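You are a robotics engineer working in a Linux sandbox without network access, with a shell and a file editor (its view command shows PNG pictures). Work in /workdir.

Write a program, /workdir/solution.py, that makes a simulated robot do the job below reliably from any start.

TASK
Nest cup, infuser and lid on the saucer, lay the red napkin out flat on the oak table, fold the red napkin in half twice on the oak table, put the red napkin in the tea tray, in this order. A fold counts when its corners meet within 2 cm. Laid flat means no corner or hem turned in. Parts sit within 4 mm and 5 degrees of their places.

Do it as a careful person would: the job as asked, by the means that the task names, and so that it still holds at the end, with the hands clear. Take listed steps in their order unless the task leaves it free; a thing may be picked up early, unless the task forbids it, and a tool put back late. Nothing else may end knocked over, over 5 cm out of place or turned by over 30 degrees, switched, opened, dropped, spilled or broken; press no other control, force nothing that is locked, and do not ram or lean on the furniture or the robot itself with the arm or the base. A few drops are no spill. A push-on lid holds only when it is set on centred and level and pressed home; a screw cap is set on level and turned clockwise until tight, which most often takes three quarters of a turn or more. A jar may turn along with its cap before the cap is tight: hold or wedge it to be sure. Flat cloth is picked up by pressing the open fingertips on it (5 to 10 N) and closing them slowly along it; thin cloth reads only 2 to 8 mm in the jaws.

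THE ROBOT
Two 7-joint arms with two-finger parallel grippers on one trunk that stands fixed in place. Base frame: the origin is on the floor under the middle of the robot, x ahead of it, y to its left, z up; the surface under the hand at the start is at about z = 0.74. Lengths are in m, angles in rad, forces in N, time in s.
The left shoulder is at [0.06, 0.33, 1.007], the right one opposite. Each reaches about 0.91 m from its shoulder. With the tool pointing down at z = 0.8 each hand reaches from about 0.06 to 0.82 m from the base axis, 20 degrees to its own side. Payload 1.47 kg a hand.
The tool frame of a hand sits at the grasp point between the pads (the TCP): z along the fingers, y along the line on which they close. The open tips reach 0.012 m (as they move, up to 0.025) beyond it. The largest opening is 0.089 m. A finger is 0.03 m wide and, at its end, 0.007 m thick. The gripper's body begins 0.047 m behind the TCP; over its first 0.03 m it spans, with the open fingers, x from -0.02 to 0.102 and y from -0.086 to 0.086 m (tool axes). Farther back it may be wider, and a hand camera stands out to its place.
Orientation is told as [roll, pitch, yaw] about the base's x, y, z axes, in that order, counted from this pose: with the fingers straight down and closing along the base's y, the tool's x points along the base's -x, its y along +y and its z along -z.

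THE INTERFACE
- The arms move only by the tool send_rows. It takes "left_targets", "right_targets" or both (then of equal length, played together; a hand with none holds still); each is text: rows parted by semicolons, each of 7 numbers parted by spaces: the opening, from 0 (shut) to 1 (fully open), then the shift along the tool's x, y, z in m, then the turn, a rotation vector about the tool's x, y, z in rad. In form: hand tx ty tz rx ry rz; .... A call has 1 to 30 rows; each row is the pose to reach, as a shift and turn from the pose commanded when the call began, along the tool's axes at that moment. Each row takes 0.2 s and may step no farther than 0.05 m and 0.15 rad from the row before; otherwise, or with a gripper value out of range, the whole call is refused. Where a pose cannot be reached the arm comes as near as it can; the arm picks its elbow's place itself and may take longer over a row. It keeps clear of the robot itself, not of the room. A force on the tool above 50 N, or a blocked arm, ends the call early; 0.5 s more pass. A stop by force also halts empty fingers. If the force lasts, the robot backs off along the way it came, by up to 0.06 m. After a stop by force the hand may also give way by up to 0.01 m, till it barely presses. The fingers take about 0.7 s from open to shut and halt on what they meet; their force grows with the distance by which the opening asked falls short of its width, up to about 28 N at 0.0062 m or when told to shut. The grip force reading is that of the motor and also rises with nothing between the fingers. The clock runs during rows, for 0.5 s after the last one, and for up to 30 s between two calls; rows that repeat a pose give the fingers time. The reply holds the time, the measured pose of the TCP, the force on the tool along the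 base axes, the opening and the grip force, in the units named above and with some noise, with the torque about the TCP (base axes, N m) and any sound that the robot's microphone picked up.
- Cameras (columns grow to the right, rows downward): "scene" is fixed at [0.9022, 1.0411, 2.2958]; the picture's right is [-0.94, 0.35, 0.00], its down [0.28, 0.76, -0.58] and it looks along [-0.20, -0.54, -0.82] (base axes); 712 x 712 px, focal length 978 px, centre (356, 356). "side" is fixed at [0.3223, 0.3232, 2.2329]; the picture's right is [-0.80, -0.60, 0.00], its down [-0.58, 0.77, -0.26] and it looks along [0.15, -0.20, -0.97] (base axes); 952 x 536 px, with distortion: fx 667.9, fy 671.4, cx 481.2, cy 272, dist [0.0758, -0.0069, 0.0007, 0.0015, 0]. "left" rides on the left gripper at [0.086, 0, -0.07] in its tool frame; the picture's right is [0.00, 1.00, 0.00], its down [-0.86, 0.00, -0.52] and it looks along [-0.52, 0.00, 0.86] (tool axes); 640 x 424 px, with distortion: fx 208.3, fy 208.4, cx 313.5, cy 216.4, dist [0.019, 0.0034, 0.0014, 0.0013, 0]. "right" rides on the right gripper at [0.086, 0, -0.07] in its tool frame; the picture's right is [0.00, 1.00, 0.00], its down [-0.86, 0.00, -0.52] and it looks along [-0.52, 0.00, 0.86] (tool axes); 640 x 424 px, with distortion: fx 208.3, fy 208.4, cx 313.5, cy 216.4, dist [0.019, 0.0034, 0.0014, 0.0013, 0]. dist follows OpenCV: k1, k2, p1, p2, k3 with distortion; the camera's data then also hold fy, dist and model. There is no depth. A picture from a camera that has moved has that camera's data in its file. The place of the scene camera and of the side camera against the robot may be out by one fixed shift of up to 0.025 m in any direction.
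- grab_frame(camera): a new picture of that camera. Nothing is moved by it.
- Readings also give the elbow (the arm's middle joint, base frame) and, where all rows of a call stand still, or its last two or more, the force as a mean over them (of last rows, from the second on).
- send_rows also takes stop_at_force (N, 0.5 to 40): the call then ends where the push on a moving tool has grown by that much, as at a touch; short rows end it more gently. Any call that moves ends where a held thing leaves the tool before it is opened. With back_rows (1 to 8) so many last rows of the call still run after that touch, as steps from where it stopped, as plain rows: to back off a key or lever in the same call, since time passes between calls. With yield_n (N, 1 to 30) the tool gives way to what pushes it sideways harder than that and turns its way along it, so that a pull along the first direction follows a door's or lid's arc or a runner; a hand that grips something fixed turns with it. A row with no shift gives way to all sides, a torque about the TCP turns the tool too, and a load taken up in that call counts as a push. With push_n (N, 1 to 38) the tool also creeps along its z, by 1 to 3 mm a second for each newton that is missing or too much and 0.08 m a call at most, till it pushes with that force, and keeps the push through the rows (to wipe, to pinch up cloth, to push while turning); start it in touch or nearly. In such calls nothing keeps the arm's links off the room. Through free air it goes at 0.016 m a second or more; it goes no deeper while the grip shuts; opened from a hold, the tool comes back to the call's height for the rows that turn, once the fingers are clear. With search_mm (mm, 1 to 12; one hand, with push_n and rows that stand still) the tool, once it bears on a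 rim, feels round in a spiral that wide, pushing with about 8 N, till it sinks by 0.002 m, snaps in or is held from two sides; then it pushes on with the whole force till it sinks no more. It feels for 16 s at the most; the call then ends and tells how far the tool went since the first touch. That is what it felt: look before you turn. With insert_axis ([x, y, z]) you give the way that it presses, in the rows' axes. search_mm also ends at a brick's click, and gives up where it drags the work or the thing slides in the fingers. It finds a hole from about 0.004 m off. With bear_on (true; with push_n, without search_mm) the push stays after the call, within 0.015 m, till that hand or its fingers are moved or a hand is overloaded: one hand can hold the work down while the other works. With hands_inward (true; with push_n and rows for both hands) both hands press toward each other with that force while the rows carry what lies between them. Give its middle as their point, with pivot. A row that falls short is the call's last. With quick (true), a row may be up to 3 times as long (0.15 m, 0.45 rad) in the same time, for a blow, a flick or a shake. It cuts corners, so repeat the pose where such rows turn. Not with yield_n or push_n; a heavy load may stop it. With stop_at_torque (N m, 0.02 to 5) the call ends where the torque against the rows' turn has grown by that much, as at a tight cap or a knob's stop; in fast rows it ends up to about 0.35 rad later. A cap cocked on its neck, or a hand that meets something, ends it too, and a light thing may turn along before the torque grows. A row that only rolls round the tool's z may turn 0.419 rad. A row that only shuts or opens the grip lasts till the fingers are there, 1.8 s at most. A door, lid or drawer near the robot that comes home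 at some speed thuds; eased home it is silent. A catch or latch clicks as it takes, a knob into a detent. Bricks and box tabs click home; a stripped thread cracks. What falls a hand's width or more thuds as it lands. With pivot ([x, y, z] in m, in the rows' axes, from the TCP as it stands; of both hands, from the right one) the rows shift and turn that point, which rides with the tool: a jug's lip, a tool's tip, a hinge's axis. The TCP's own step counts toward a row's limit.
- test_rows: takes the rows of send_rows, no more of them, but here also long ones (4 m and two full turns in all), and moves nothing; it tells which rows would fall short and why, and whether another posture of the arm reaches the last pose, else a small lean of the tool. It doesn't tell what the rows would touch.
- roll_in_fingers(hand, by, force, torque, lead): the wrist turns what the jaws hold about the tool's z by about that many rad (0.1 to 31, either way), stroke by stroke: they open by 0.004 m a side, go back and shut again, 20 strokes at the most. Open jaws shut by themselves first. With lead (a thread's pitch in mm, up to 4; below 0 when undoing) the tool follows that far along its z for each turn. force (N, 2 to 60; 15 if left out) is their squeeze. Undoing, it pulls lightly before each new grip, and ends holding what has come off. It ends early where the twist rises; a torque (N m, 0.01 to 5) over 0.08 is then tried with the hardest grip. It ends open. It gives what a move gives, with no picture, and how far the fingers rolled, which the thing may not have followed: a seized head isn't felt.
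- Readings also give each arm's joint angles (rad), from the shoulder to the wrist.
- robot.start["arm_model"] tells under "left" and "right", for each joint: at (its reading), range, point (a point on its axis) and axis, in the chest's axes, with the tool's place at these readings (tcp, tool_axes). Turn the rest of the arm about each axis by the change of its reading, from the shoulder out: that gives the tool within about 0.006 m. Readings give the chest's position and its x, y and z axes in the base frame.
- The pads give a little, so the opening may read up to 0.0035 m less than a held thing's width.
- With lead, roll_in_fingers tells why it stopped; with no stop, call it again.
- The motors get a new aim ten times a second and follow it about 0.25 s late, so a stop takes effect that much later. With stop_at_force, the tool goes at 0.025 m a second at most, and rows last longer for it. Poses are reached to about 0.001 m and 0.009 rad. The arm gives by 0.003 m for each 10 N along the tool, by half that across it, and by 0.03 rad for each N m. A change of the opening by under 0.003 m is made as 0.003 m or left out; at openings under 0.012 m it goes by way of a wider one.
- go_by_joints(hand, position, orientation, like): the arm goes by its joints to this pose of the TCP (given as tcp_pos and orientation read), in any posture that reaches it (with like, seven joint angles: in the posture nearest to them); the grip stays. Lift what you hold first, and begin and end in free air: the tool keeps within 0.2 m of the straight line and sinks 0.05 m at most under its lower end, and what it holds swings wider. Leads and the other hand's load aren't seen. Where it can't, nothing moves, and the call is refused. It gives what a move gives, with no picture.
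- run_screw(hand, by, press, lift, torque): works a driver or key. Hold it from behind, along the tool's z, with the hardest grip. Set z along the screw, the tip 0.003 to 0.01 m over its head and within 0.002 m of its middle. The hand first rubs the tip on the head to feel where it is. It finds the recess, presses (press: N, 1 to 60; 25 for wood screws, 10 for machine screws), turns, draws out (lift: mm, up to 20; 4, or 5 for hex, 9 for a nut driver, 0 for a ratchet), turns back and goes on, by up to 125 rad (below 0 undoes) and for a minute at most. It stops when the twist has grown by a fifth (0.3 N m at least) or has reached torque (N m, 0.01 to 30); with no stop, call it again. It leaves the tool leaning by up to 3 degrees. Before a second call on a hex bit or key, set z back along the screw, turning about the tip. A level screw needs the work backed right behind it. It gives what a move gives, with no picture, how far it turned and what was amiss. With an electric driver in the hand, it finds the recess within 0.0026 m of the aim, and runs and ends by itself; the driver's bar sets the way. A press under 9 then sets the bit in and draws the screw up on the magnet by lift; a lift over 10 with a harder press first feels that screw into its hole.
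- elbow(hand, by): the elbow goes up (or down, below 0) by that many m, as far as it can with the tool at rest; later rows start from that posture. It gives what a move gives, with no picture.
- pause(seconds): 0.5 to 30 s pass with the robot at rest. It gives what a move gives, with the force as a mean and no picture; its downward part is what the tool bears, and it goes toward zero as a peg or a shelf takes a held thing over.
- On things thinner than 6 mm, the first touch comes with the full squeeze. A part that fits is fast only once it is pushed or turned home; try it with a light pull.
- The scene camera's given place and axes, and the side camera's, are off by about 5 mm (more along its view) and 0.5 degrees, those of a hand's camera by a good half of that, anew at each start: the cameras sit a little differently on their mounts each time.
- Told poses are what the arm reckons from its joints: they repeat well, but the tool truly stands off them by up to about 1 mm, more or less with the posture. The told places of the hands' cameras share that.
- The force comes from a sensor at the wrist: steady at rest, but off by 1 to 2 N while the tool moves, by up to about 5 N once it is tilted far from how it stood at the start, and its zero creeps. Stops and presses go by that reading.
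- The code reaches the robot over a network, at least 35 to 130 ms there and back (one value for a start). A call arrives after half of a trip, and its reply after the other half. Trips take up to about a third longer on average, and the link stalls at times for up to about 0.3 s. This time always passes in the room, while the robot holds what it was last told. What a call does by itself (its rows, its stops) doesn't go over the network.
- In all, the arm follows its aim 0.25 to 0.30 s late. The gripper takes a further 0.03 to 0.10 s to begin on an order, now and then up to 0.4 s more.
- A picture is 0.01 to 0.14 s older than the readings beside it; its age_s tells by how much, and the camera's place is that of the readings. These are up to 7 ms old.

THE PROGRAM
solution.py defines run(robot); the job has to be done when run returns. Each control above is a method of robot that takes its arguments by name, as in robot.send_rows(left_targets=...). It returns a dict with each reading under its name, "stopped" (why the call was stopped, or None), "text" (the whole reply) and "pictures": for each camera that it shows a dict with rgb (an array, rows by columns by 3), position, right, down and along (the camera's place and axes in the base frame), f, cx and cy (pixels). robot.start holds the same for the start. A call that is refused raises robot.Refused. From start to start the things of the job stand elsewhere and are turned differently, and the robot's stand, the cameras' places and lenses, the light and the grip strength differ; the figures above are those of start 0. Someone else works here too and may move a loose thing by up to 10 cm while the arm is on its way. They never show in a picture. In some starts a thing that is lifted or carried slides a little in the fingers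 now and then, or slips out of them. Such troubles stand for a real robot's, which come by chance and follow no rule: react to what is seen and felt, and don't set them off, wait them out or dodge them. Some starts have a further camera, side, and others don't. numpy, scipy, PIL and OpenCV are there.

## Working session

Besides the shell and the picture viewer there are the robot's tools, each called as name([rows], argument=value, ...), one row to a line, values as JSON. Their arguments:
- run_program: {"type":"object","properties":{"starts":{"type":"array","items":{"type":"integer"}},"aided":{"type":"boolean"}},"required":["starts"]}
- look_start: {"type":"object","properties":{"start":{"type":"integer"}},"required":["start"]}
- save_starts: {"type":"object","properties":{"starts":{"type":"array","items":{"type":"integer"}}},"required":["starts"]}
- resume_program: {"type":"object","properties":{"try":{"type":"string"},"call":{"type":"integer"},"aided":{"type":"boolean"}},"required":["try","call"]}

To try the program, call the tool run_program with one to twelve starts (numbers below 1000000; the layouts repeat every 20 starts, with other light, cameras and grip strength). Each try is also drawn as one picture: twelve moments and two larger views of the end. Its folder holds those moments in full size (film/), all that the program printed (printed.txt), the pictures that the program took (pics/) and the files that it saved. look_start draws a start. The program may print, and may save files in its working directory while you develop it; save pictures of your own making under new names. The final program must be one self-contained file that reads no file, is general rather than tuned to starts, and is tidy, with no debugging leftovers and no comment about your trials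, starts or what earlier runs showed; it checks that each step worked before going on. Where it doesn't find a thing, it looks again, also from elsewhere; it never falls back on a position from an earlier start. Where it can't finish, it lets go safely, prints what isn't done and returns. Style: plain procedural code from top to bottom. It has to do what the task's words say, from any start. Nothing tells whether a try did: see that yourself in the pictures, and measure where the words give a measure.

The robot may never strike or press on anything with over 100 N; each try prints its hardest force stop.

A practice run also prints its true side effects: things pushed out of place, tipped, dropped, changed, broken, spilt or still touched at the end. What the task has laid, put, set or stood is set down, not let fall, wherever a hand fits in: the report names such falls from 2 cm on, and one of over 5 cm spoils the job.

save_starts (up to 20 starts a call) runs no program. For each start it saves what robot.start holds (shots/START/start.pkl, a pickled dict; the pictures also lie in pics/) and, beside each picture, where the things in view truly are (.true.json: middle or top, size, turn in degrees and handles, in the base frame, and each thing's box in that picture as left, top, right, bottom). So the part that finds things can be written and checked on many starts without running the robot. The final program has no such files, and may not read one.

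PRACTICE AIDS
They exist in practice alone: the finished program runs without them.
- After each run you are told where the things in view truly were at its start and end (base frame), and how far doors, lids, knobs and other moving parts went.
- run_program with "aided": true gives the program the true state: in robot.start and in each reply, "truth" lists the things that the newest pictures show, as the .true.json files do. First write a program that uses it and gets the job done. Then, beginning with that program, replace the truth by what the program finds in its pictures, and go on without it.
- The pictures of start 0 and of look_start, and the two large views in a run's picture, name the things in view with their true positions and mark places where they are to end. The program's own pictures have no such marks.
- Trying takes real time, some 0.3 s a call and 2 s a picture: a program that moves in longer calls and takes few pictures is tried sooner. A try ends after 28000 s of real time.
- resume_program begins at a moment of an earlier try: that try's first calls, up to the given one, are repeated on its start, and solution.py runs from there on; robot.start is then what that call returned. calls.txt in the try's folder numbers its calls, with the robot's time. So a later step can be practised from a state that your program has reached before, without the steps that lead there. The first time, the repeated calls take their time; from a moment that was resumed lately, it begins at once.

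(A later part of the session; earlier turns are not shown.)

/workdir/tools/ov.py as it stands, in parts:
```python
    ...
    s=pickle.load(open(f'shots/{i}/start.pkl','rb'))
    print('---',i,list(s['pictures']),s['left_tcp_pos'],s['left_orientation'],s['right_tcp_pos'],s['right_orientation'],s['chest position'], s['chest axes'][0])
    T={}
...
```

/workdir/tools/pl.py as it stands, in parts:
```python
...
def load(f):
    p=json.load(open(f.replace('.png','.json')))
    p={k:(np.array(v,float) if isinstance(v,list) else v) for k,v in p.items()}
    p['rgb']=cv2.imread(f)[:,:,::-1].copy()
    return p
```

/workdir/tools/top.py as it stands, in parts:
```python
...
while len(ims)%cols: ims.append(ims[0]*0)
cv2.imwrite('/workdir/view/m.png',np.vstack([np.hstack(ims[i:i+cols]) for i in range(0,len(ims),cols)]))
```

save_starts(starts=[40,41,42,43,44,45,46,47,48,49,50,51,52,53,54,55,56,57,58,59])

```text
shots/40: start.pkl, pics/000_scene.true.json, pics/000_right.true.json, pics/000_left.true.json, pics/000_side.true.json
shots/41: start.pkl, pics/000_scene.true.json, pics/000_right.true.json, pics/000_left.true.json, pics/000_side.true.json
shots/42: start.pkl, pics/000_scene.true.json, pics/000_right.true.json, pics/000_left.true.json, pics/000_side.true.json
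shots/43: start.pkl, pics/000_scene.true.json, pics/000_right.true.json, pics/000_left.true.json, pics/000_side.true.json
shots/44: start.pkl, pics/000_scene.true.json, pics/000_right.true.json, pics/000_left.true.json, pics/000_side.true.json
shots/45: start.pkl, pics/000_scene.true.json, pics/000_right.true.json, pics/000_left.true.json, pics/000_side.true.json
shots/46: start.pkl, pics/000_scene.true.json, pics/000_right.true.json, pics/000_left.true.json, pics/000_side.true.json
shots/47: start.pkl, pics/000_scene.true.json, pics/000_right.true.json, pics/000_left.true.json, pics/000_side.true.json
shots/48: start.pkl, pics/000_scene.true.json, pics/000_right.true.json, pics/000_left.true.json, pics/000_side.true.json
shots/49: start.pkl, pics/000_scene.true.json, pics/000_right.true.json, pics/000_left.true.json, pics/000_side.true.json
shots/50: start.pkl, pics/000_scene.true.json, pics/000_right.true.json, pics/000_left.true.json, pics/000_side.true.json
shots/51: start.pkl, pics/000_scene.true.json, pics/000_right.true.json, pics/000_left.true.json, pics/000_side.true.json
shots/52: start.pkl, pics/000_scene.true.json, pics/000_right.true.json, pics/000_left.true.json, pics/000_side.true.json
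shots/53: start.pkl, pics/000_scene.true.json, pics/000_right.true.json, pics/000_left.true.json, pics/000_side.true.json
shots/54: start.pkl, pics/000_scene.true.json, pics/000_right.true.json, pics/000_left.true.json, pics/000_side.true.json
shots/55: start.pkl, pics/000_scene.true.json, pics/000_right.true.json, pics/000_left.true.json, pics/000_side.true.json
shots/56: start.pkl, pics/000_scene.true.json, pics/000_right.true.json, pics/000_left.true.json, pics/000_side.true.json
shots/57: start.pkl, pics/000_scene.true.json, pics/000_right.true.json, pics/000_left.true.json, pics/000_side.true.json
shots/58: start.pkl, pics/000_scene.true.json, pics/000_right.true.json, pics/000_left.true.json, pics/000_side.true.json
shots/59: start.pkl, pics/000_scene.true.json, pics/000_right.true.json, pics/000_left.true.json, pics/000_side.true.json
```

```bash
cd /workdir && python3 - <<'EOF'
import glob,cv2,numpy as np,json,pickle
rows=[];out=[]
for n in range(60):
    s=pickle.load(open(f'shots/{n}/start.pkl','rb')); P=s['pictures']
    t=np.hstack([cv2.resize(P[c]['rgb'],(100,66) if c!='scene' else (66,66),interpolation=cv2.INTER_AREA) for c in ('left','right','scene')]).copy()
    cv2.putText(t,str(n),(2,12),0,0.4,(0,0,255),1); rows.append(t)
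    sat=[round(float((P[c]['rgb'].max(-1)>=253).mean()),2) for c in P]
    if max(sat)>0.1: out.append((n,list(P),sat))
print(out); print({(p['rgb'].shape,round(p['f'])) for n in range(60) for c,p in pickle.load(open(f'shots/{n}/start.pkl','rb'))['pictures'].items() if c in('left','right')})
cv2.imwrite('view/m.png',np.vstack([np.hstack(rows[i:i+6]) for i in range(0,60,6)])[:,:,::-1])
EOF
```

```text
[(8, ['scene', 'right', 'left', 'side'], [0.0, 0.0, 0.57, 0.0]), (13, ['scene', 'right', 'left', 'side'], [0.0, 0.0, 0.13, 0.0]), (44, ['scene', 'right', 'left', 'side'], [0.02, 0.22, 0.0, 0.01])]
{((424, 640, 3), 208)}
```

View /workdir/view/m.png

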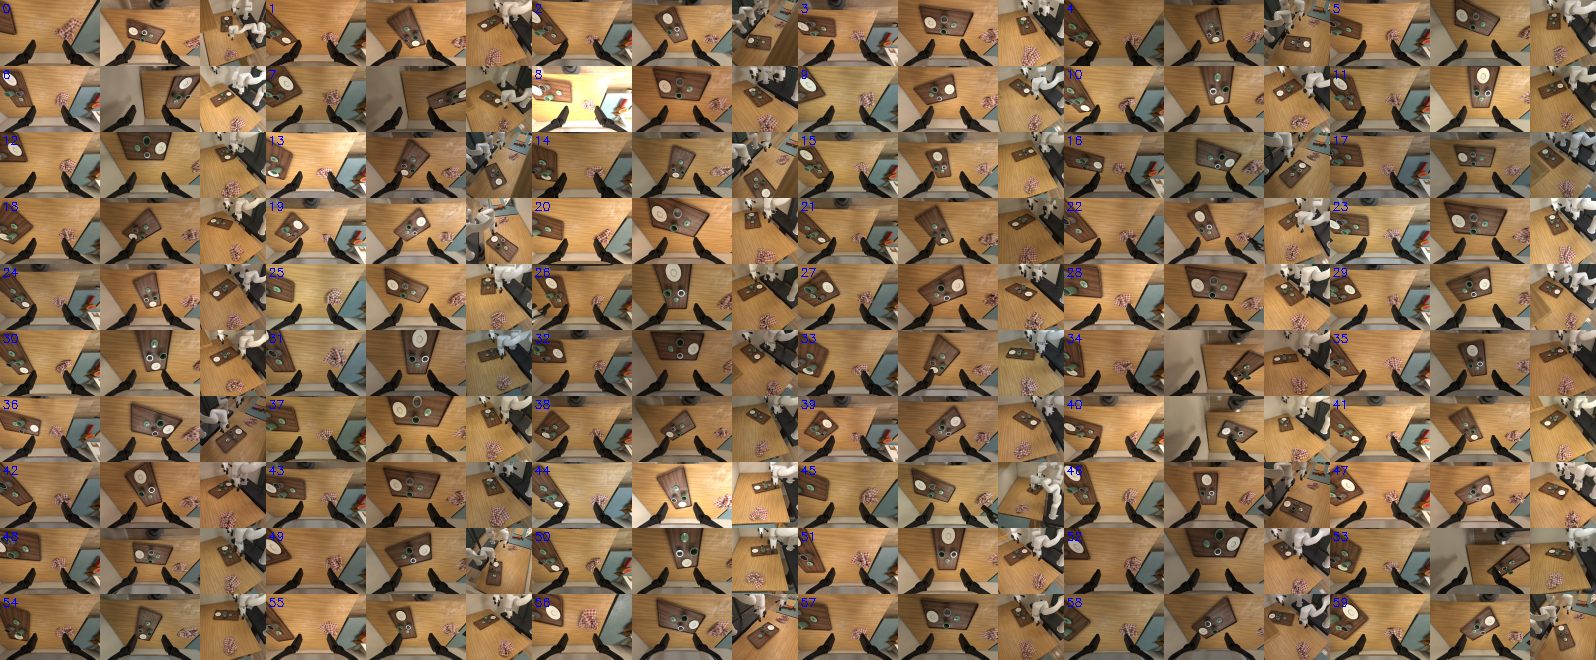

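```bash
cd /workdir && python3 - <<'EOF'
import sys,json,glob,pickle,numpy as np
def lay(n):
    T={}
    for f in glob.glob(f'shots/{n}/pics/*.true.json'):
        for t in json.load(open(f))['things']:
            T.setdefault(t['name']+('_top' if 'top' in t else ''),t)
    return T
for n in list(range(20,60)):
    T=lay(n); B=lay(n%20); s=pickle.load(open(f'shots/{n}/start.pkl','rb'))
    tr=T['tea tray_top']; tb=T['oak table_top']; nk=T['red napkin']
    print(n,'tray',tr['top'][:2],tr['yaw'],'| base',B['tea tray_top']['top'][:2],'table',tb['top'],tb['yaw'],'nap',nk['centre'][:2],nk['lies_open'],'R',np.round(s['right_tcp_pos'],2), T['green cup']['size'][::2] if 'green cup' in T else '', tr['size'][0])
EOF
```

```text
20 tray [0.538, -0.303] 72.0 | base [0.538, -0.303] table [0.674, -0.085, 0.74] 90.0 nap [0.708, 0.429] 0.32 R [ 0.55 -0.28  0.99] [0.057, 0.075] 0.446
21 tray [0.547, -0.374] -156.0 | base [0.547, -0.374] table [0.674, -0.185, 0.74] 90.0 nap [0.694, 0.325] 0.33 R [ 0.42 -0.27  1.02] [0.057, 0.075] 0.446
22 tray [0.481, -0.357] 23.0 | base [0.481, -0.357] table [0.624, -0.235, 0.74] 90.0 nap [0.663, 0.242] 0.32 R [ 0.37 -0.27  1.09] [0.057, 0.075] 0.446
23 tray [0.46, -0.122] 84.0 | base [0.46, -0.122] table [0.674, -0.035, 0.74] 90.0 nap [0.632, 0.459] 0.37 R [ 0.45 -0.1   0.99] [0.057, 0.075] 0.446
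24 tray [0.535, -0.194] -163.0 | base [0.535, -0.194] table [0.674, -0.085, 0.74] 90.0 nap [0.672, 0.414] 0.36 R [ 0.41 -0.21  1.08] [0.057, 0.075] 0.446
25 tray [0.447, -0.408] 68.0 | base [0.447, -0.408] table [0.624, -0.185, 0.74] 90.0 nap [0.604, 0.284] 0.31 R [ 0.4  -0.31  1.07] [0.057, 0.075] 0.446
26 tray [0.489, -0.183] 0.0 | base [0.489, -0.183] table [0.624, -0.035, 0.74] 90.0 nap [0.615, 0.418] 0.33 R [ 0.44 -0.13  0.99] [0.057, 0.075] 0.446
27 tray [0.494, -0.157] -64.0 | base [0.494, -0.157] table [0.624, -0.085, 0.74] 90.0 nap [0.588, 0.434] 0.24 R [ 0.45 -0.12  1.01] [0.057, 0.075] 0.446
28 tray [0.435, -0.103] 84.0 | base [0.435, -0.103] table [0.674, -0.085, 0.74] 90.0 nap [0.667, 0.375] 0.31 R [ 0.44 -0.13  1.  ] [0.057, 0.075] 0.446
29 tray [0.449, -0.373] -73.0 | base [0.449, -0.373] table [0.624, -0.135, 0.74] 90.0 nap [0.591, 0.357] 0.29 R [ 0.42 -0.28  1.06] [0.057, 0.075] 0.446
30 tray [0.539, -0.282] -171.0 | base [0.539, -0.282] table [0.674, -0.185, 0.74] 90.0 nap [0.658, 0.286] 0.28 R [ 0.55 -0.34  1.01] [0.057, 0.075] 0.446
31 tray [0.495, -0.301] -1.0 | base [0.495, -0.301] table [0.624, -0.185, 0.74] 90.0 nap [0.557, 0.316] 0.31 R [ 0.45 -0.33  1.  ] [0.057, 0.075] 0.446
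32 tray [0.405, -0.407] -91.0 | base [0.405, -0.407] table [0.674, -0.185, 0.74] 90.0 nap [0.642, 0.332] 0.32 R [ 0.44 -0.38  1.06] [0.057, 0.075] 0.446
33 tray [0.53, -0.272] 146.0 | base [0.53, -0.272] table [0.674, -0.135, 0.74] 90.0 nap [0.681, 0.341] 0.32 R [ 0.43 -0.18  1.03] [0.057, 0.075] 0.446
34 tray [0.571, -0.245] 161.0 | base [0.571, -0.245] table [0.674, -0.085, 0.74] 90.0 nap [0.66, 0.383] 0.34 R [ 0.35 -0.61  1.  ] [0.057, 0.075] 0.446
35 tray [0.557, -0.36] 11.0 | base [0.557, -0.36] table [0.674, -0.185, 0.74] 90.0 nap [0.614, 0.307] 0.33 R [ 0.43 -0.32  1.04] [0.057, 0.075] 0.446
36 tray [0.487, -0.103] -105.0 | base [0.487, -0.103] table [0.624, -0.085, 0.74] 90.0 nap [0.625, 0.385] 0.34 R [ 0.43 -0.16  0.99] [0.057, 0.075] 0.446
37 tray [0.452, -0.275] 87.0 | base [0.452, -0.275] table [0.674, -0.135, 0.74] 90.0 nap [0.692, 0.328] 0.36 R [ 0.52 -0.31  1.  ] [0.057, 0.075] 0.446
38 tray [0.538, -0.3] 127.0 | base [0.538, -0.3] table [0.674, -0.085, 0.74] 90.0 nap [0.641, 0.385] 0.3 R [ 0.39 -0.25  1.09] [0.057, 0.075] 0.446
39 tray [0.534, -0.244] -51.0 | base [0.534, -0.244] table [0.674, -0.185, 0.74] 90.0 nap [0.697, 0.314] 0.31 R [ 0.41 -0.21  1.04] [0.057, 0.075] 0.446
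40 tray [0.538, -0.303] 72.0 | base [0.538, -0.303] table [0.674, -0.085, 0.74] 90.0 nap [0.708, 0.429] 0.32 R [ 0.33 -0.63  1.06] [0.057, 0.075] 0.446
41 tray [0.547, -0.374] -156.0 | base [0.547, -0.374] table [0.674, -0.185, 0.74] 90.0 nap [0.694, 0.325] 0.33 R [ 0.4  -0.24  1.07] [0.057, 0.075] 0.446
42 tray [0.481, -0.357] 23.0 | base [0.481, -0.357] table [0.624, -0.235, 0.74] 90.0 nap [0.663, 0.242] 0.32 R [ 0.41 -0.34  1.04] [0.057, 0.075] 0.446
43 tray [0.46, -0.122] 84.0 | base [0.46, -0.122] table [0.674, -0.035, 0.74] 90.0 nap [0.632, 0.459] 0.37 R [ 0.45 -0.1   1.01] [0.057, 0.075] 0.446
44 tray [0.535, -0.194] -163.0 | base [0.535, -0.194] table [0.674, -0.085, 0.74] 90.0 nap [0.672, 0.414] 0.36 R [ 0.43 -0.17  1.02] [0.057, 0.075] 0.446
45 tray [0.447, -0.408] 68.0 | base [0.447, -0.408] table [0.624, -0.185, 0.74] 90.0 nap [0.604, 0.284] 0.31 R [ 0.38 -0.26  1.06] [0.057, 0.075] 0.446
46 tray [0.489, -0.183] 1.0 | base [0.489, -0.183] table [0.624, -0.035, 0.74] 90.0 nap [0.615, 0.418] 0.33 R [ 0.38 -0.11  1.09] [0.057, 0.075] 0.446
47 tray [0.494, -0.157] -64.0 | base [0.494, -0.157] table [0.624, -0.085, 0.74] 90.0 nap [0.588, 0.434] 0.24 R [ 0.38 -0.1   1.06] [0.057, 0.075] 0.446
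48 tray [0.435, -0.103] 85.0 | base [0.435, -0.103] table [0.674, -0.085, 0.74] 90.0 nap [0.667, 0.375] 0.31 R [ 0.37 -0.14  1.08] [0.057, 0.075] 0.446
49 tray [0.449, -0.373] -73.0 | base [0.449, -0.373] table [0.624, -0.135, 0.74] 90.0 nap [0.591, 0.357] 0.29 R [ 0.41 -0.32  1.04] [0.057, 0.075] 0.446
50 tray [0.539, -0.282] -171.0 | base [0.539, -0.282] table [0.674, -0.185, 0.74] 90.0 nap [0.658, 0.286] 0.28 R [ 0.57 -0.32  1.  ] [0.057, 0.075] 0.446
51 tray [0.495, -0.301] -1.0 | base [0.495, -0.301] table [0.624, -0.185, 0.74] 90.0 nap [0.557, 0.316] 0.31 R [ 0.46 -0.31  1.03] [0.057, 0.075] 0.446
52 tray [0.405, -0.407] -91.0 | base [0.405, -0.407] table [0.674, -0.185, 0.74] 90.0 nap [0.642, 0.332] 0.32 R [ 0.47 -0.43  1.03] [0.057, 0.075] 0.446
53 tray [0.53, -0.272] 146.0 | base [0.53, -0.272] table [0.674, -0.135, 0.74] 90.0 nap [0.681, 0.341] 0.32 R [ 0.33 -0.63  1.03] [0.057, 0.075] 0.446
54 tray [0.571, -0.245] 161.0 | base [0.571, -0.245] table [0.674, -0.085, 0.74] 90.0 nap [0.66, 0.383] 0.34 R [ 0.42 -0.2   1.06] [0.057, 0.075] 0.446
55 tray [0.557, -0.36] 11.0 | base [0.557, -0.36] table [0.674, -0.185, 0.74] 90.0 nap [0.614, 0.307] 0.33 R [ 0.4  -0.23  1.09] [0.057, 0.075] 0.446
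56 tray [0.487, -0.103] -105.0 | base [0.487, -0.103] table [0.624, -0.085, 0.74] 90.0 nap [0.625, 0.385] 0.34 R [ 0.45 -0.1   1.02] [0.057, 0.075] 0.446
57 tray [0.452, -0.275] 87.0 | base [0.452, -0.275] table [0.674, -0.135, 0.74] 90.0 nap [0.692, 0.328] 0.36 R [ 0.45 -0.3   1.01] [0.057, 0.075] 0.446
58 tray [0.538, -0.3] 127.0 | base [0.538, -0.3] table [0.674, -0.085, 0.74] 90.0 nap [0.641, 0.385] 0.3 R [ 0.46 -0.3   1.01] [0.057, 0.075] 0.446
59 tray [0.534, -0.244] -51.0 | base [0.534, -0.244] table [0.674, -0.185, 0.74] 90.0 nap [0.697, 0.314] 0.31 R [ 0.39 -0.24  1.04] [0.057, 0.075] 0.446
```

```bash
cd /workdir && ls && ls src exp tools old && cat src/00_head.py src/10_move.py src/20_cam.py src/30_see_tea.py src/dbg.py
```

```text
__pycache__
exp
old
pics
runs
shots
solution.py
src
start0
tools
view
exp:
d1.py
e1.py
e2.py
e3.py
e4.py
e5.py
e6.py
e7.py
e8.py
f1.py
f2.py
f3.py
f4.py
f5.py
f6.py
f7.py
f8.py
f9.py
g1.py
g2.py
g3.py
g4.py
h1.py
h2.py
h3.py
h4.py
h5.py
util.py

old:
base0.py
util0.py

src:
00_head.py
10_move.py
20_cam.py
30_see_tea.py
dbg.py

tools:
cr.sh
crop.py
kin.py
last.sh
layouts.py
mk.sh
mont.py
ov.py
pl.py
rings.py
t_tea.py
top.py
"""Nests a tea set on its saucer, then spreads a napkin, folds it twice and lays it in the tray."""
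import numpy as np
import cv2
from scipy.optimize import least_squares
from scipy.spatial.transform import Rotation

HANDS = ('left', 'right')
SHOULDER = {'left': np.array([0.06, 0.33]), 'right': np.array([0.06, -0.33])}
DOWN = np.diag([-1.0, 1.0, -1.0])
UP = np.array([0.0, 0.0, 1.0])
WIDEST = 0.089
TIP = 0.0254
TABLE = 0.74
TRAY_FLOOR = TABLE + 0.006
TRAY_SIZE = np.array([0.46, 0.26])
SIDE = 0.33

# The robot, its last reply, the openings last asked for, and what has been measured so far.
S = {}


class Failed(Exception):
    """A step cannot be finished."""


# ---------------------------------------------------------------- moving

def wrap(angle):
    return (angle + np.pi) % (2 * np.pi) - np.pi


def unit(angle):
    return np.array([np.cos(angle), np.sin(angle)])


def heading(v):
    return np.arctan2(v[1], v[0])


def at(xy, z):
    return np.array([xy[0], xy[1], z])


def tool(yaw=np.pi, lean=(0.0, 0.0)):
    """Tool axes: fingers down, turned by yaw, then leaning toward the level vector lean by its length."""
    return Rotation.from_rotvec([lean[1], -lean[0], 0]).as_matrix() @ Rotation.from_rotvec(yaw * UP).as_matrix() @ DOWN


def tip_reach(opening):
    """How far the fingertips stand out beyond the TCP."""
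    return float(np.interp(opening, [0.3, 0.5, 0.7, 1.0], [TIP, 0.0236, 0.0207, 0.012]))


def pos(hand):
    return np.array(S['reply'][hand + '_tcp_pos'], float)


def axes(hand):
    return Rotation.from_euler('xyz', S['reply'][hand + '_orientation']).as_matrix() @ DOWN


def gap(hand):
    return S['reply'][hand + '_finger_gap']


def rows_text(hand, rows):
    p0, R0 = pos(hand), axes(hand)
    lines = ([g, *(R0.T @ (p - p0)), *Rotation.from_matrix(R0.T @ R).as_rotvec()] for p, R, g in rows)
    return '; '.join(' '.join('%.5f' % v for v in line) for line in lines)


def play(paths, **options):
    """Plays rows (place, axes, opening) of one hand or both. True if they ran to their end."""
    n = max(len(rows) for rows in paths.values())
    paths = {hand: rows + rows[-1:] * (n - len(rows)) for hand, rows in paths.items()}
    for i in range(0, n, 30):
        targets = {hand + '_targets': rows_text(hand, rows[i:i + 30]) for hand, rows in paths.items()}
        reply = S['reply'] = S['robot'].send_rows(**targets, **options)
        for hand, rows in paths.items():
            S['opening'][hand] = rows[i:i + 30][-1][2]
        if reply['stopped'] or any('out of reach' in key for key in reply):
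            log('   stop:', (reply['stopped'] or 'out of reach')[:70], {h: pos(h) for h in paths})  # dbg
            return False
    return True


def travel(ways, step=0.04, hold=0, opening=None, **options):
    """Takes the hands through their poses (place, axes) along straight lines, in step with each other."""
    rows = {hand: [(pos(hand), axes(hand), S['opening'][hand] if opening is None else opening)] for hand in ways}
    for poses in zip(*ways.values()):
        legs = {}
        for hand, (p1, R1) in zip(ways, poses):
            p0, R0, g = rows[hand][-1]
            legs[hand] = (p0, R0, g, p1 - p0, Rotation.from_matrix(R0.T @ R1).as_rotvec())
        n = int(max(max(np.linalg.norm(d) / step, np.linalg.norm(w) / 0.13) for *_, d, w in legs.values())) + 1
        for hand, (p0, R0, g, d, w) in legs.items():
            rows[hand] += [(p0 + d * k / n, R0 @ Rotation.from_rotvec(w * k / n).as_matrix(), g) for k in range(1, n + 1)]
    return play({hand: r[1:] + r[-1:] * hold for hand, r in rows.items()}, **options)


def move(hand, *places, R=None, **options):
    return travel({hand: [(p, axes(hand) if R is None else R) for p in places]}, **options)


def grip(hands, *openings):
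    return play({hand: [(pos(hand), axes(hand), g) for g in openings] for hand in hands})


def touch_down(hand, depth, force=3):
    """Lowers the hand by depth at the most. True if it met something."""
    move(hand, pos(hand) - depth * UP, step=0.004, stop_at_force=force)
    return bool(S['reply']['stopped'])


def jump(hand, p, R):
    """Goes to a pose through free air, ending with the elbow up. True if the arm got there."""
    side = 1 if hand == 'right' else -1
    swing = side * heading((p - 0.25 * R[:, 2])[:2] - SHOULDER[hand])
    yaw = heading([R[1, 1] - R[0, 0], -R[0, 1] - R[1, 0]])
    like = [swing, 0.3, 0, 1.7, 0, 1.2, wrap(swing + np.pi - side * yaw)]
    try:
        S['reply'] = S['robot'].go_by_joints(hand=hand, position=[float(v) for v in p], like=[float(v) for v in like],
                                             orientation=Rotation.from_matrix(R @ DOWN).as_euler('xyz').tolist())
    except S['robot'].Refused as e:
        log('   jump refused', hand, p, yaw, str(e)[:80])  # dbg
        return False
    return np.linalg.norm(pos(hand) - p) < 0.01


def look(hand):
    """A picture of the hand's camera, with its place corrected."""
    pic = dict(S['robot'].grab_frame(camera=hand)['pictures'][hand])
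    pic['position'] = pic['position'] + axes(hand) @ S['shift'][hand]
    save(hand, pic)  # dbg
    return pic


# ---------------------------------------------------------------- cameras

def project(pic, pts):
    """Pixels of points given in the base frame, and their depth."""
    d = np.asarray(pts, float) - pic['position']
    z = d @ pic['along']
    zs = np.maximum(z, 1e-3)
    x, y = d @ pic['right'] / zs, d @ pic['down'] / zs
    k1, k2, p1, p2, k3 = pic.get('dist', np.zeros(5))
    r2 = np.minimum(x * x + y * y, 9.0)
    k = 1 + r2 * (k1 + r2 * (k2 + r2 * k3))
    u = (x * k + 2 * p1 * x * y + p2 * (r2 + 2 * x * x)) * pic['f'] + pic['cx']
    v = (y * k + p1 * (r2 + 2 * y * y) + 2 * p2 * x * y) * pic.get('fy', pic['f']) + pic['cy']
    return np.stack([u, v], -1), z


def topview(pic, corner, size, res, z, image=None):
    """The picture as a map of the level plane at z: rows run along x, columns along y."""
    X, Y = np.meshgrid(corner[0] + res * np.arange(size[0]), corner[1] + res * np.arange(size[1]), indexing='ij')
    uv, depth = project(pic, np.stack([X, Y, np.full_like(X, z)], -1))
    uv = uv.astype(np.float32)
    uv[depth < 0.01] = -10
    return cv2.remap(pic['rgb'] if image is None else image, uv[..., 0], uv[..., 1], cv2.INTER_LINEAR)

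# ---------------------------------------------------------------- seeing the tea things

# For each round thing: its circles as (radius, height over its foot).
CIRCLES = {
    'saucer': [(0.055, 0.012), (0.023, 0.012)],
    'cup': [(0.0285, 0.075), (0.0243, 0.075)],
    'infuser': [(0.0285, 0.063), (0.022, 0.063)],
    'lid': [(0.029, 0.011), (0.008, 0.031)],
}


def edge_field(top, res):
    """Direction of the edges in a top view, as a doubled angle of length up to 1."""
    smooth = cv2.GaussianBlur(top.astype(np.float32), (0, 0), 0.8)
    g = cv2.Sobel(smooth, cv2.CV_32F, 0, 1) / 8 + 1j * cv2.Sobel(smooth, cv2.CV_32F, 1, 0) / 8
    floor = 0.02 * (smooth.sum(-1) / 3 + 30) * (res / 0.001) ** 0.5
    return (g * g).sum(-1) / ((np.abs(g) ** 2).sum(-1) + 3 * floor ** 2)


def spread(image, radius, res, width, turns=0):
    """Mean of an image over a ring round each pixel, weighted by the ring's direction if turns is 2."""
    n = int((radius + 2 * width) / res) + 1
    i, j = np.mgrid[-n:n + 1, -n:n + 1] * res
    w = np.exp(-0.5 * ((np.hypot(i, j) - radius) / width) ** 2)
    k = w * np.exp(1j * turns * np.arctan2(j, i)) / w.sum()
    out = cv2.filter2D(np.float32(image.real), -1, np.float32(k.real))
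    return out + cv2.filter2D(np.float32(image.imag), -1, np.float32(k.imag)) if turns else out


def find_round(pic, name, around, reach, foot, res):
    """Middle (x, y) of a tea thing that stands at the height foot, and how well it shows (0 to 1)."""
    n = int(2 * (reach + 0.07) / res) + 1
    corner = np.asarray(around[:2]) - (n - 1) / 2 * res
    score = np.zeros((n, n), np.float32)
    for (radius, height), share in zip(CIRCLES[name], (0.7, 0.3) if name in ('saucer', 'lid') else (0.5, 0.5)):
        top = topview(pic, corner, (n, n), res, foot + height)
        score += share * spread(edge_field(top, res), radius, res, max(0.0007, 0.6 * res), 2)
    top = topview(pic, corner, (n, n), res, foot + CIRCLES[name][0][1]).astype(np.float32) + 4
    green = (top[..., 1] - top[..., 0]) / (top[..., 1] + top[..., 0])
    blue = top[..., 2] / top.max(-1)
    light = top.sum(-1) / 3
    ring = lambda image, radius: spread(image, radius, res, 0.002)
    if name == 'saucer':
        fits = (ring(blue, 0.042) > 0.6) & (ring(light, 0.042) > 1.25 * ring(light, 0.064))
    elif name == 'infuser':
        fits = (ring(blue, 0.022) > 0.66) & (ring(green, 0.022) < 0.025)
    else:
        hollow = ring(light, 0.018) < 0.8 * ring(light, 0.0265)
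        fits = (ring(green, 0.022) > 0.02) & (hollow if name == 'cup' else ~hollow)
    i, j = np.mgrid[:n, :n] - (n - 1) / 2
    best = np.where(fits & (np.hypot(i, j) * res <= reach), score, 0)
    i, j = np.unravel_index(best.argmax(), best.shape)
    if best[i, j] <= 0:
        return np.asarray(around[:2], float), 0.0
    near = np.maximum(score[i - 2:i + 3, j - 2:j + 3] - 0.8 * score[i, j], 0)
    shift = (np.mgrid[-2:3, -2:3] * near).sum((1, 2)) / near.sum()
    return corner + (np.array([i, j]) + shift) * res, float(score[i, j])


FINGERTIP = np.array([0.0142, 0.0482, 0.0115])


def camera_shift(pic, p, R):
    """How far a hand's camera sits off its told place (tool axes), from the open fingertips over the bare table."""
    tips = [p + R @ (FINGERTIP * [1, side, 1]) for side in (-1, 1)]
    grey = pic['rgb'][..., 0].astype(np.float32)
    seen = []
    for u, v in project(pic, tips)[0].round().astype(int):
        patch = cv2.resize(grey[v - 25:v + 26, u - 35:u + 36], None, fx=5, fy=5, interpolation=cv2.INTER_CUBIC)
        dark = patch < (np.percentile(patch, 5) + np.median(patch[:25])) / 2
        _, label = cv2.connectedComponents(np.uint8(dark))
        if not label[-1].any():
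            return None
        dark = label == np.bincount(label[-1][label[-1] > 0]).argmax()
        row = np.argmax(dark.sum(1) > 25)
        if row < 10 or row > 200 or not 45 < dark[row + 15].sum() < 115:
            return None
        seen.append([u - 35 + (np.nonzero(dark[row + 15])[0].mean() + 0.5) / 5 - 0.5, v - 25 + row / 5 - 0.5])
    miss = lambda t: (project(dict(pic, position=pic['position'] + R @ t), tips)[0] - seen).ravel()
    fit = least_squares(miss, np.zeros(3), x_scale=0.001)
    return fit.x if np.abs(fit.fun).max() < 1.5 and np.linalg.norm(fit.x) < 0.015 else None
import time, pickle
T0 = time.time()
np.set_printoptions(precision=4, suppress=True, linewidth=220)
def log(*a):
    with open('log.txt', 'a') as f:
        print('%6.1f %4.0f' % (S['reply']['time'], time.time() - T0), *a, file=f)
def save(hand, pic):
    S['n'] = S.get('n', 0) + 1
    with open('shots.txt', 'a') as f:
        print(S['n'], hand, S['reply']['time'], *S['shift'][hand], file=f)
def truth(name, cam='scene'):
    for t in S['robot'].grab_frame(camera=cam).get('truth', []):
        if name in t['name'] and 'centre' in t: return t
def true_log(name, cam, tag=''):
    if 'truth' not in S['robot'].start: return
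    t = truth(name, cam)
    if t: log('   TRUE', tag, name, {k: v for k, v in t.items() if k in ('centre', 'tilt', 'foot_top_z', 'own_corners', 'lies_open', 'top_z')})
    return t
```

```bash
cd /workdir && cat tools/mk.sh tools/last.sh tools/mont.py tools/pl.py tools/cr.sh; cat exp/util.py; cat old/base0.py | head -150
```

```text
#!/bin/bash
cd /workdir; cat "$@" > solution.py; python3 -m py_compile solution.py && echo built
#!/bin/bash
# montage of the newest run's pictures
cd /workdir; D=$(ls -d runs/* | tail -1); python3 tools/mont.py view/m.png ${1:-4} ${2:-450} $(ls $D/pics/*.png | grep -v /000_ | tail -n ${3:-16}); tail -1 $D/calls.txt; date
import sys,cv2,numpy as np
# mont.py out cols width files...
out=sys.argv[1]; cols=int(sys.argv[2]); W=int(sys.argv[3]); fs=sys.argv[4:]
ims=[]
for f in fs:
    im=cv2.imread(f); h=int(im.shape[0]*W/im.shape[1]); im=cv2.resize(im,(W,h),interpolation=cv2.INTER_AREA if W<im.shape[1] else cv2.INTER_CUBIC)
    t='/'.join(f.split('/')[-3::2]).replace('.png','')
    cv2.putText(im,t,(4,14),0,0.45,(0,0,0),3);cv2.putText(im,t,(4,14),0,0.45,(255,255,255),1)
    ims.append(im)
rows=[]
for i in range(0,len(ims),cols):
    l=ims[i:i+cols]; H=max(x.shape[0] for x in l)
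    l=[np.pad(x,((0,H-x.shape[0]),(0,0),(0,0))) for x in l]
    while len(l)<cols: l.append(l[0]*0)
    rows.append(np.hstack(l))
cv2.imwrite(out,np.vstack(rows))
import json,cv2,numpy as np
def load(f):
    p=json.load(open(f.replace('.png','.json')))
    p={k:(np.array(v,float) if isinstance(v,list) else v) for k,v in p.items()}
    p['rgb']=cv2.imread(f)[:,:,::-1].copy()
    return p
#!/bin/bash
cd /workdir; D=$(ls -d runs/* | tail -1); python3 tools/crop.py view/m.png ${2:-4} 210 150 420 320 1.7 $(ls $D/pics/*$1.png | grep -v 000_)
T0 = time.time()
np.set_printoptions(precision=4, suppress=True, linewidth=200)
def nap(cam='scene', tag=''):
    r = S['robot'].grab_frame(camera=cam)
    for t in r.get('truth', []):
        if 'napkin' in t['name']:
            S.get('quiet') or print('   NAP', tag, t.get('own_corners'), t.get('lies_open'), t.get('top_z'), t.get('centre'), {k: v for k, v in t.items() if k not in ('own_corners', 'lies_open', 'top_z', 'centre', 'name', 'corners', 'box')})
            return t
def st(tag, h):
    r = S['r']
    print(tag, h, 't', r['time'], 'real %.0f' % (time.time() - T0), pos(h), r[h + '_orientation'], 'F', force(h), 'gap', gap(h), r[h + '_gripper_force'], (r['stopped'] or '')[:90])
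def frame(z, y):
    z = np.array(z, float); z /= np.linalg.norm(z)
    y = np.array(y, float); y -= z * (y @ z); y /= np.linalg.norm(y)
    return np.column_stack([np.cross(y, z), y, z])
def both(l, r, step=0.04, hold=0, **kw):
    ways = {'left': l, 'right': r}
    out = {h: [] for h in ways}
    cur = {h: (pos(h), axes(h)) for h in ways}
    for i in range(len(l)):
        tg = {h: (w[i] if isinstance(w[i], tuple) else (w[i], cur[h][1])) for h, w in ways.items()}
        n = max(len(line(*cur[h], *tg[h], 0, step)) for h in ways)
        for h in ways:
            out[h] += line(*cur[h], *tg[h], S['open'][h], n=n)
            cur[h] = (np.array(tg[h][0], float), tg[h][1])
    for h in ways: out[h] += [out[h][-1]] * hold
    return play(out, **kw)
def pinch(h, xy, R, g=0.45, push=7):
    move(h, (np.array([xy[0], xy[1], 0.80]), R), g=g)
    move(h, np.array([xy[0], xy[1], 0.775]))
    move(h, np.array([xy[0], xy[1], 0.75]), step=0.004, stop_at_force=3)
    st('touch', h)
    p, R = pos(h), axes(h)
    play({h: [(p, R, g)] * 3 + [(p, R, a) for a in np.linspace(g, 0, 10)[1:]] + [(p, R, 0)] * 1}, push_n=push)
    st('pinched', h)
A = np.array
def yaw_for(h, ang):
    """yaw equal to ang modulo pi inside the hand's range"""
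    lo = -0.15 if h == 'left' else -np.pi + 0.15
    return (ang - lo) % np.pi + lo
def turn_to(h, p, yaw, **kw):
    cur = S['r'][h + '_orientation'][2]
    if h == 'left' and cur < -1: cur += 2 * np.pi
    if h == 'right' and cur > 1: cur -= 2 * np.pi
    p0 = pos(h)
    move(h, ((p0 + p) / 2, rot((cur + yaw) / 2)), (p, rot(yaw)), **kw)
def lean(yaw, d, t):
    """tool turned by yaw, its fingers then leaned by t toward the direction d (angle)"""
    return Rot.from_rotvec(A([np.sin(d), -np.cos(d), 0]) * t).as_matrix() @ rot(yaw)
def rel(t, h):
    return np.round(A(t['own_corners']) - pos(h), 3).tolist()
def tip_off(R, half=0.009):
    """vector from the TCP to the lowest edge of the shut finger tips"""
    s = -np.sign(R[2, 0]) if abs(R[2, 0]) > 0.05 else 0.0
    return R @ A([s * half, 0, 0.0255])
def pinch2(h, xy, R, g=0.4, push=7):
    P = A([xy[0], xy[1], 0.74]) - tip_off(R)
    move(h, (P + [0, 0, 0.04], R), g=g)
    move(h, P + [0, 0, 0.010])
    move(h, P - [0, 0, 0.012], step=0.004, stop_at_force=3)
    st('touch (exp z %.4f)' % P[2], h)
    p, R = pos(h), axes(h)
    play({h: [(p, R, g)] * 3 + [(p, R, a) for a in np.linspace(g, 0, 10)[1:]] + [(p, R, 0)] * 1}, push_n=push)
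    st('pinched', h)
def wrap(a): return (a + np.pi) % (2 * np.pi) - np.pi
def jump(h, p, R):
    sg = 1 if h == 'right' else -1
    w = np.asarray(p) - 0.247 * R[:, 2]
    d = np.arctan2(sg * w[1] + 0.33, w[0] - 0.06)
    z = R[:, 2]; ax = np.cross(z, [0, 0, -1.0]); n = np.linalg.norm(ax)
    U = Rot.from_rotvec(ax / max(n, 1e-9) * np.arctan2(n, -z[2])).as_matrix() @ R
    yaw = np.arctan2(-U[1, 0], -U[0, 0])
    like = [d, 0.3, 0, 1.7, 0, 1.2, wrap(d + np.pi - sg * yaw)]
    t0 = S['r']['time']
    r = note(S['robot'].go_by_joints(hand=h, position=[float(v) for v in p], orientation=[float(v) for v in Rot.from_matrix(R @ DOWN).as_euler('xyz')], like=[float(v) for v in like]))
    print('jump', h, 'took %.1f' % (r['time'] - t0), r[h + '_joint angles'], r[h + '_elbow'], pos(h) - p, r['stopped'])
    return r
_play = play
def play(paths, **kw):
    r = _play(paths, **kw)
    for k in r:
        if 'out of reach' in k or 'short' in k: print('!!', k, r[k])
    return r
def ud(a): return A([np.cos(a), np.sin(a), 0.0])
def corners(t): return A(t['own_corners'])
def open_slow(hs, g=0.5):
    play({h: [(pos(h), axes(h), a) for a in np.linspace(0.1, g, 5)] for h in hs})
def look(x=0.58, y=0.30, z=1.02, tag=''):
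    jump('left', A([x, y, z]), rot(np.pi)); grip('left', 1.0)
    return nap('left', tag)
def pinchN(spec, g=0.4, push=7, n=9):
    """spec: {h: (xy, R, slide)}; slide = shift of the tool while it shuts"""
    P = {h: A([v[0][0], v[0][1], 0.74]) - tip_off(v[1]) for h, v in spec.items()}
    play({h: route(h, (P[h] + [0, 0, 0.04], spec[h][1]), P[h] + [0, 0, 0.010], g=g) for h in spec})
    for h in spec:
        move(h, P[h] - [0, 0, 0.012], step=0.004, stop_at_force=3)
        st('touch (exp z %.4f)' % P[h][2], h)
    for h in spec:
        p, R = pos(h), axes(h); sl = A(spec[h][2], float)
        play({h: [(p, R, g)] * 3 + [(p + sl * (1 - a / g), R, a) for a in np.linspace(g, 0.1, int(round((g - 0.1) / 0.06)) + 1)[1:]] + [(p + sl, R, 0)] * 2}, push_n=push)
        st('pinched', h)
def slerp(R0, R1, s): return R0 @ Rot.from_rotvec(Rot.from_matrix(R0.T @ R1).as_rotvec() * s).as_matrix()
def arc(h, tip1, R1, height, n=24, zend=0.006):
    """rows that carry the finger tips over an arc to tip1 (xy)"""
    R0 = axes(h); t0 = pos(h) + R0[:, 2] * 0.0255
    t1 = A([tip1[0], tip1[1], 0.74 + zend + 0.009 * abs(R1[2, 0]) + 0.007 * abs(R1[2, 1])])
    out = []
    for s in np.linspace(0, 1, n + 1)[1:]:
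        a = s * np.pi; u = (1 - np.cos(a)) / 2
        R = slerp(R0, R1, s)
        out.append((t0 + (t1 - t0) * u + [0, 0, height * np.sin(a)] - R[:, 2] * 0.0255, R, 0.0))
    return out
def tip(h): return pos(h) + axes(h)[:, 2] * 0.0255
def tips(l, r, Rl, Rr, **kw):
    return both([(A(p) - Rl[:, 2] * 0.0255, Rl) for p in l], [(A(p) - Rr[:, 2] * 0.0255, Rr) for p in r], **kw)
def tipway(ways, step=0.025, hold=0, **kw):
    """ways: list of ((tipL, RL), (tipR, RR))"""
    return both([(A(l[0]) - l[1][:, 2] * 0.0255, l[1]) for l, r in ways], [(A(r[0]) - r[1][:, 2] * 0.0255, r[1]) for l, r in ways], step=step, hold=hold, **kw)
def P3(p, z): return A([p[0], p[1], z])
def pinchB(spec, g=0.4, push=7, steps=None):
    """both hands at once; xy is the place of the lowest edge of the tips (their middle if upright)"""
    P = {}
    for h, (xy, R) in spec.items():
        s = -np.sign(R[2, 0]) if abs(R[2, 0]) > 0.05 else 0.0
        P[h] = A([xy[0], xy[1], 0.74]) - R @ A([s * 0.014, 0, 0.0255])
    play({h: route(h, (P[h] + [0, 0, 0.04], spec[h][1]), P[h] + [0, 0, 0.008], g=g) for h in spec})
    for h in spec:
        move(h, P[h] - [0, 0, 0.012], step=0.004, stop_at_force=2)
        st('touch (exp z %.4f)' % P[h][2], h)
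    gs = [g] * 4 + list(np.linspace(g, 0.1, int(round((g - 0.1) / 0.06)) + 1)[1:]) + [0, 0]
    play({h: [(pos(h), axes(h), a) for a in gs] for h in spec}, push_n=push)
    for h in spec: st('pinched', h)
def edge_pinch(h, p, inward, R, inner=0.026, g=0.45, push=7):
    pinchN({h: (A(p) + inward * (inner - g * GAP / 2), R, inward * (g * GAP / 2 - 0.001))}, g=g, push=push)
def reach_of(g): return float(np.interp(g, [0.3, 0.5, 0.7, 1.0], [0.0254, 0.0236, 0.0207, 0.012]))
def wide(h, c, R, g=0.85, push=6, steps=14):
    z = 0.74 + reach_of(g)
    move(h, (P3(c, z + 0.05), R), g=g)
    move(h, P3(c, z + 0.01), g=g)
    move(h, P3(c, z - 0.012), step=0.004, stop_at_force=1.5)
    q = pos(h)
    play({h: [(q, R, g)] * 3 + [(q, R, b) for b in np.linspace(g, 0.1, steps)[1:]] + [(q, R, 0)] * 2}, push_n=push); st('pinched %s %s' % (push, g), h)
def spread(C):
    return np.round(1000 * max(np.linalg.norm(a - b) for a in C for b in C), 1)
import time
import numpy as np
import cv2
from scipy.spatial.transform import Rotation as Rot

DOWN = np.diag([-1.0, 1.0, -1.0])
GAP = 0.089
S = {}

def rot(yaw=0.0, pitch=0.0, roll=0.0):
    """Tool axes: fingers down, leaned by roll and pitch, then turned by yaw."""
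    return Rot.from_euler('xyz', [roll, pitch, yaw]).as_matrix() @ DOWN

def note(r):
    S['r'] = r
    return r

def pos(h):
    return np.array(S['r'][h + '_tcp_pos'], float)

def axes(h):
    return Rot.from_euler('xyz', S['r'][h + '_orientation']).as_matrix() @ DOWN

def gap(h):
    return S['r'][h + '_finger_gap']

def force(h):
    return np.array(S['r'][h + '_wrist_force'], float)

def begin(robot):
    S['robot'] = robot
    note(robot.start)
    S['open'] = {h: (0.0 if gap(h) < 0.012 else min(1.0, gap(h) / GAP)) for h in ('left', 'right')}

def rows_text(h, poses):
    p0, R0 = pos(h), axes(h)
    out = []
    for p, R, g in poses:
        t = R0.T @ (np.asarray(p) - p0)
        w = Rot.from_matrix(R0.T @ R).as_rotvec()
        out.append(' '.join('%.5f' % v for v in [g, *t, *w]))
    return '; '.join(out)

def play(paths, **kw):
    n = max(len(v) for v in paths.values())
    paths = {h: v + [v[-1]] * (n - len(v)) for h, v in paths.items()}
    for i in range(0, n, 30):
        args = {h + '_targets': rows_text(h, v[i:i + 30]) for h, v in paths.items()}
        r = note(S['robot'].send_rows(**args, **kw))
        for h, v in paths.items():
            S['open'][h] = v[i:i + 30][-1][2]
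        if r['stopped']:
            break
    return r

def line(p0, R0, p1, R1, g, step=0.04, turn=0.13, n=None):
    w = Rot.from_matrix(R0.T @ R1).as_rotvec()
    p0, p1 = np.asarray(p0, float), np.asarray(p1, float)
    if n is None:
        n = int(max(1, np.ceil(np.linalg.norm(p1 - p0) / step), np.ceil(np.linalg.norm(w) / turn)))
    return [(p0 + (p1 - p0) * k / n, R0 @ Rot.from_rotvec(w * k / n).as_matrix(), g) for k in range(1, n + 1)]

def route(h, *ways, g=None, step=0.04, hold=0):
    p, R = pos(h), axes(h)
    g = S['open'][h] if g is None else g
    out = []
    for w in ways:
        p1, R1 = (w if isinstance(w, tuple) else (w, R))
        out += line(p, R, p1, R1, g, step)
        p, R = np.asarray(p1, float), R1
    return out + [out[-1]] * hold

def move(h, *ways, g=None, step=0.04, hold=0, **kw):
    return play({h: route(h, *ways, g=g, step=step, hold=hold)}, **kw)

def grip(h, g, n=1):
    return play({h: [(pos(h), axes(h), g)] * n})

def shot(cam):
    r = S['robot'].grab_frame(camera=cam)
    return r['pictures'][cam]
```

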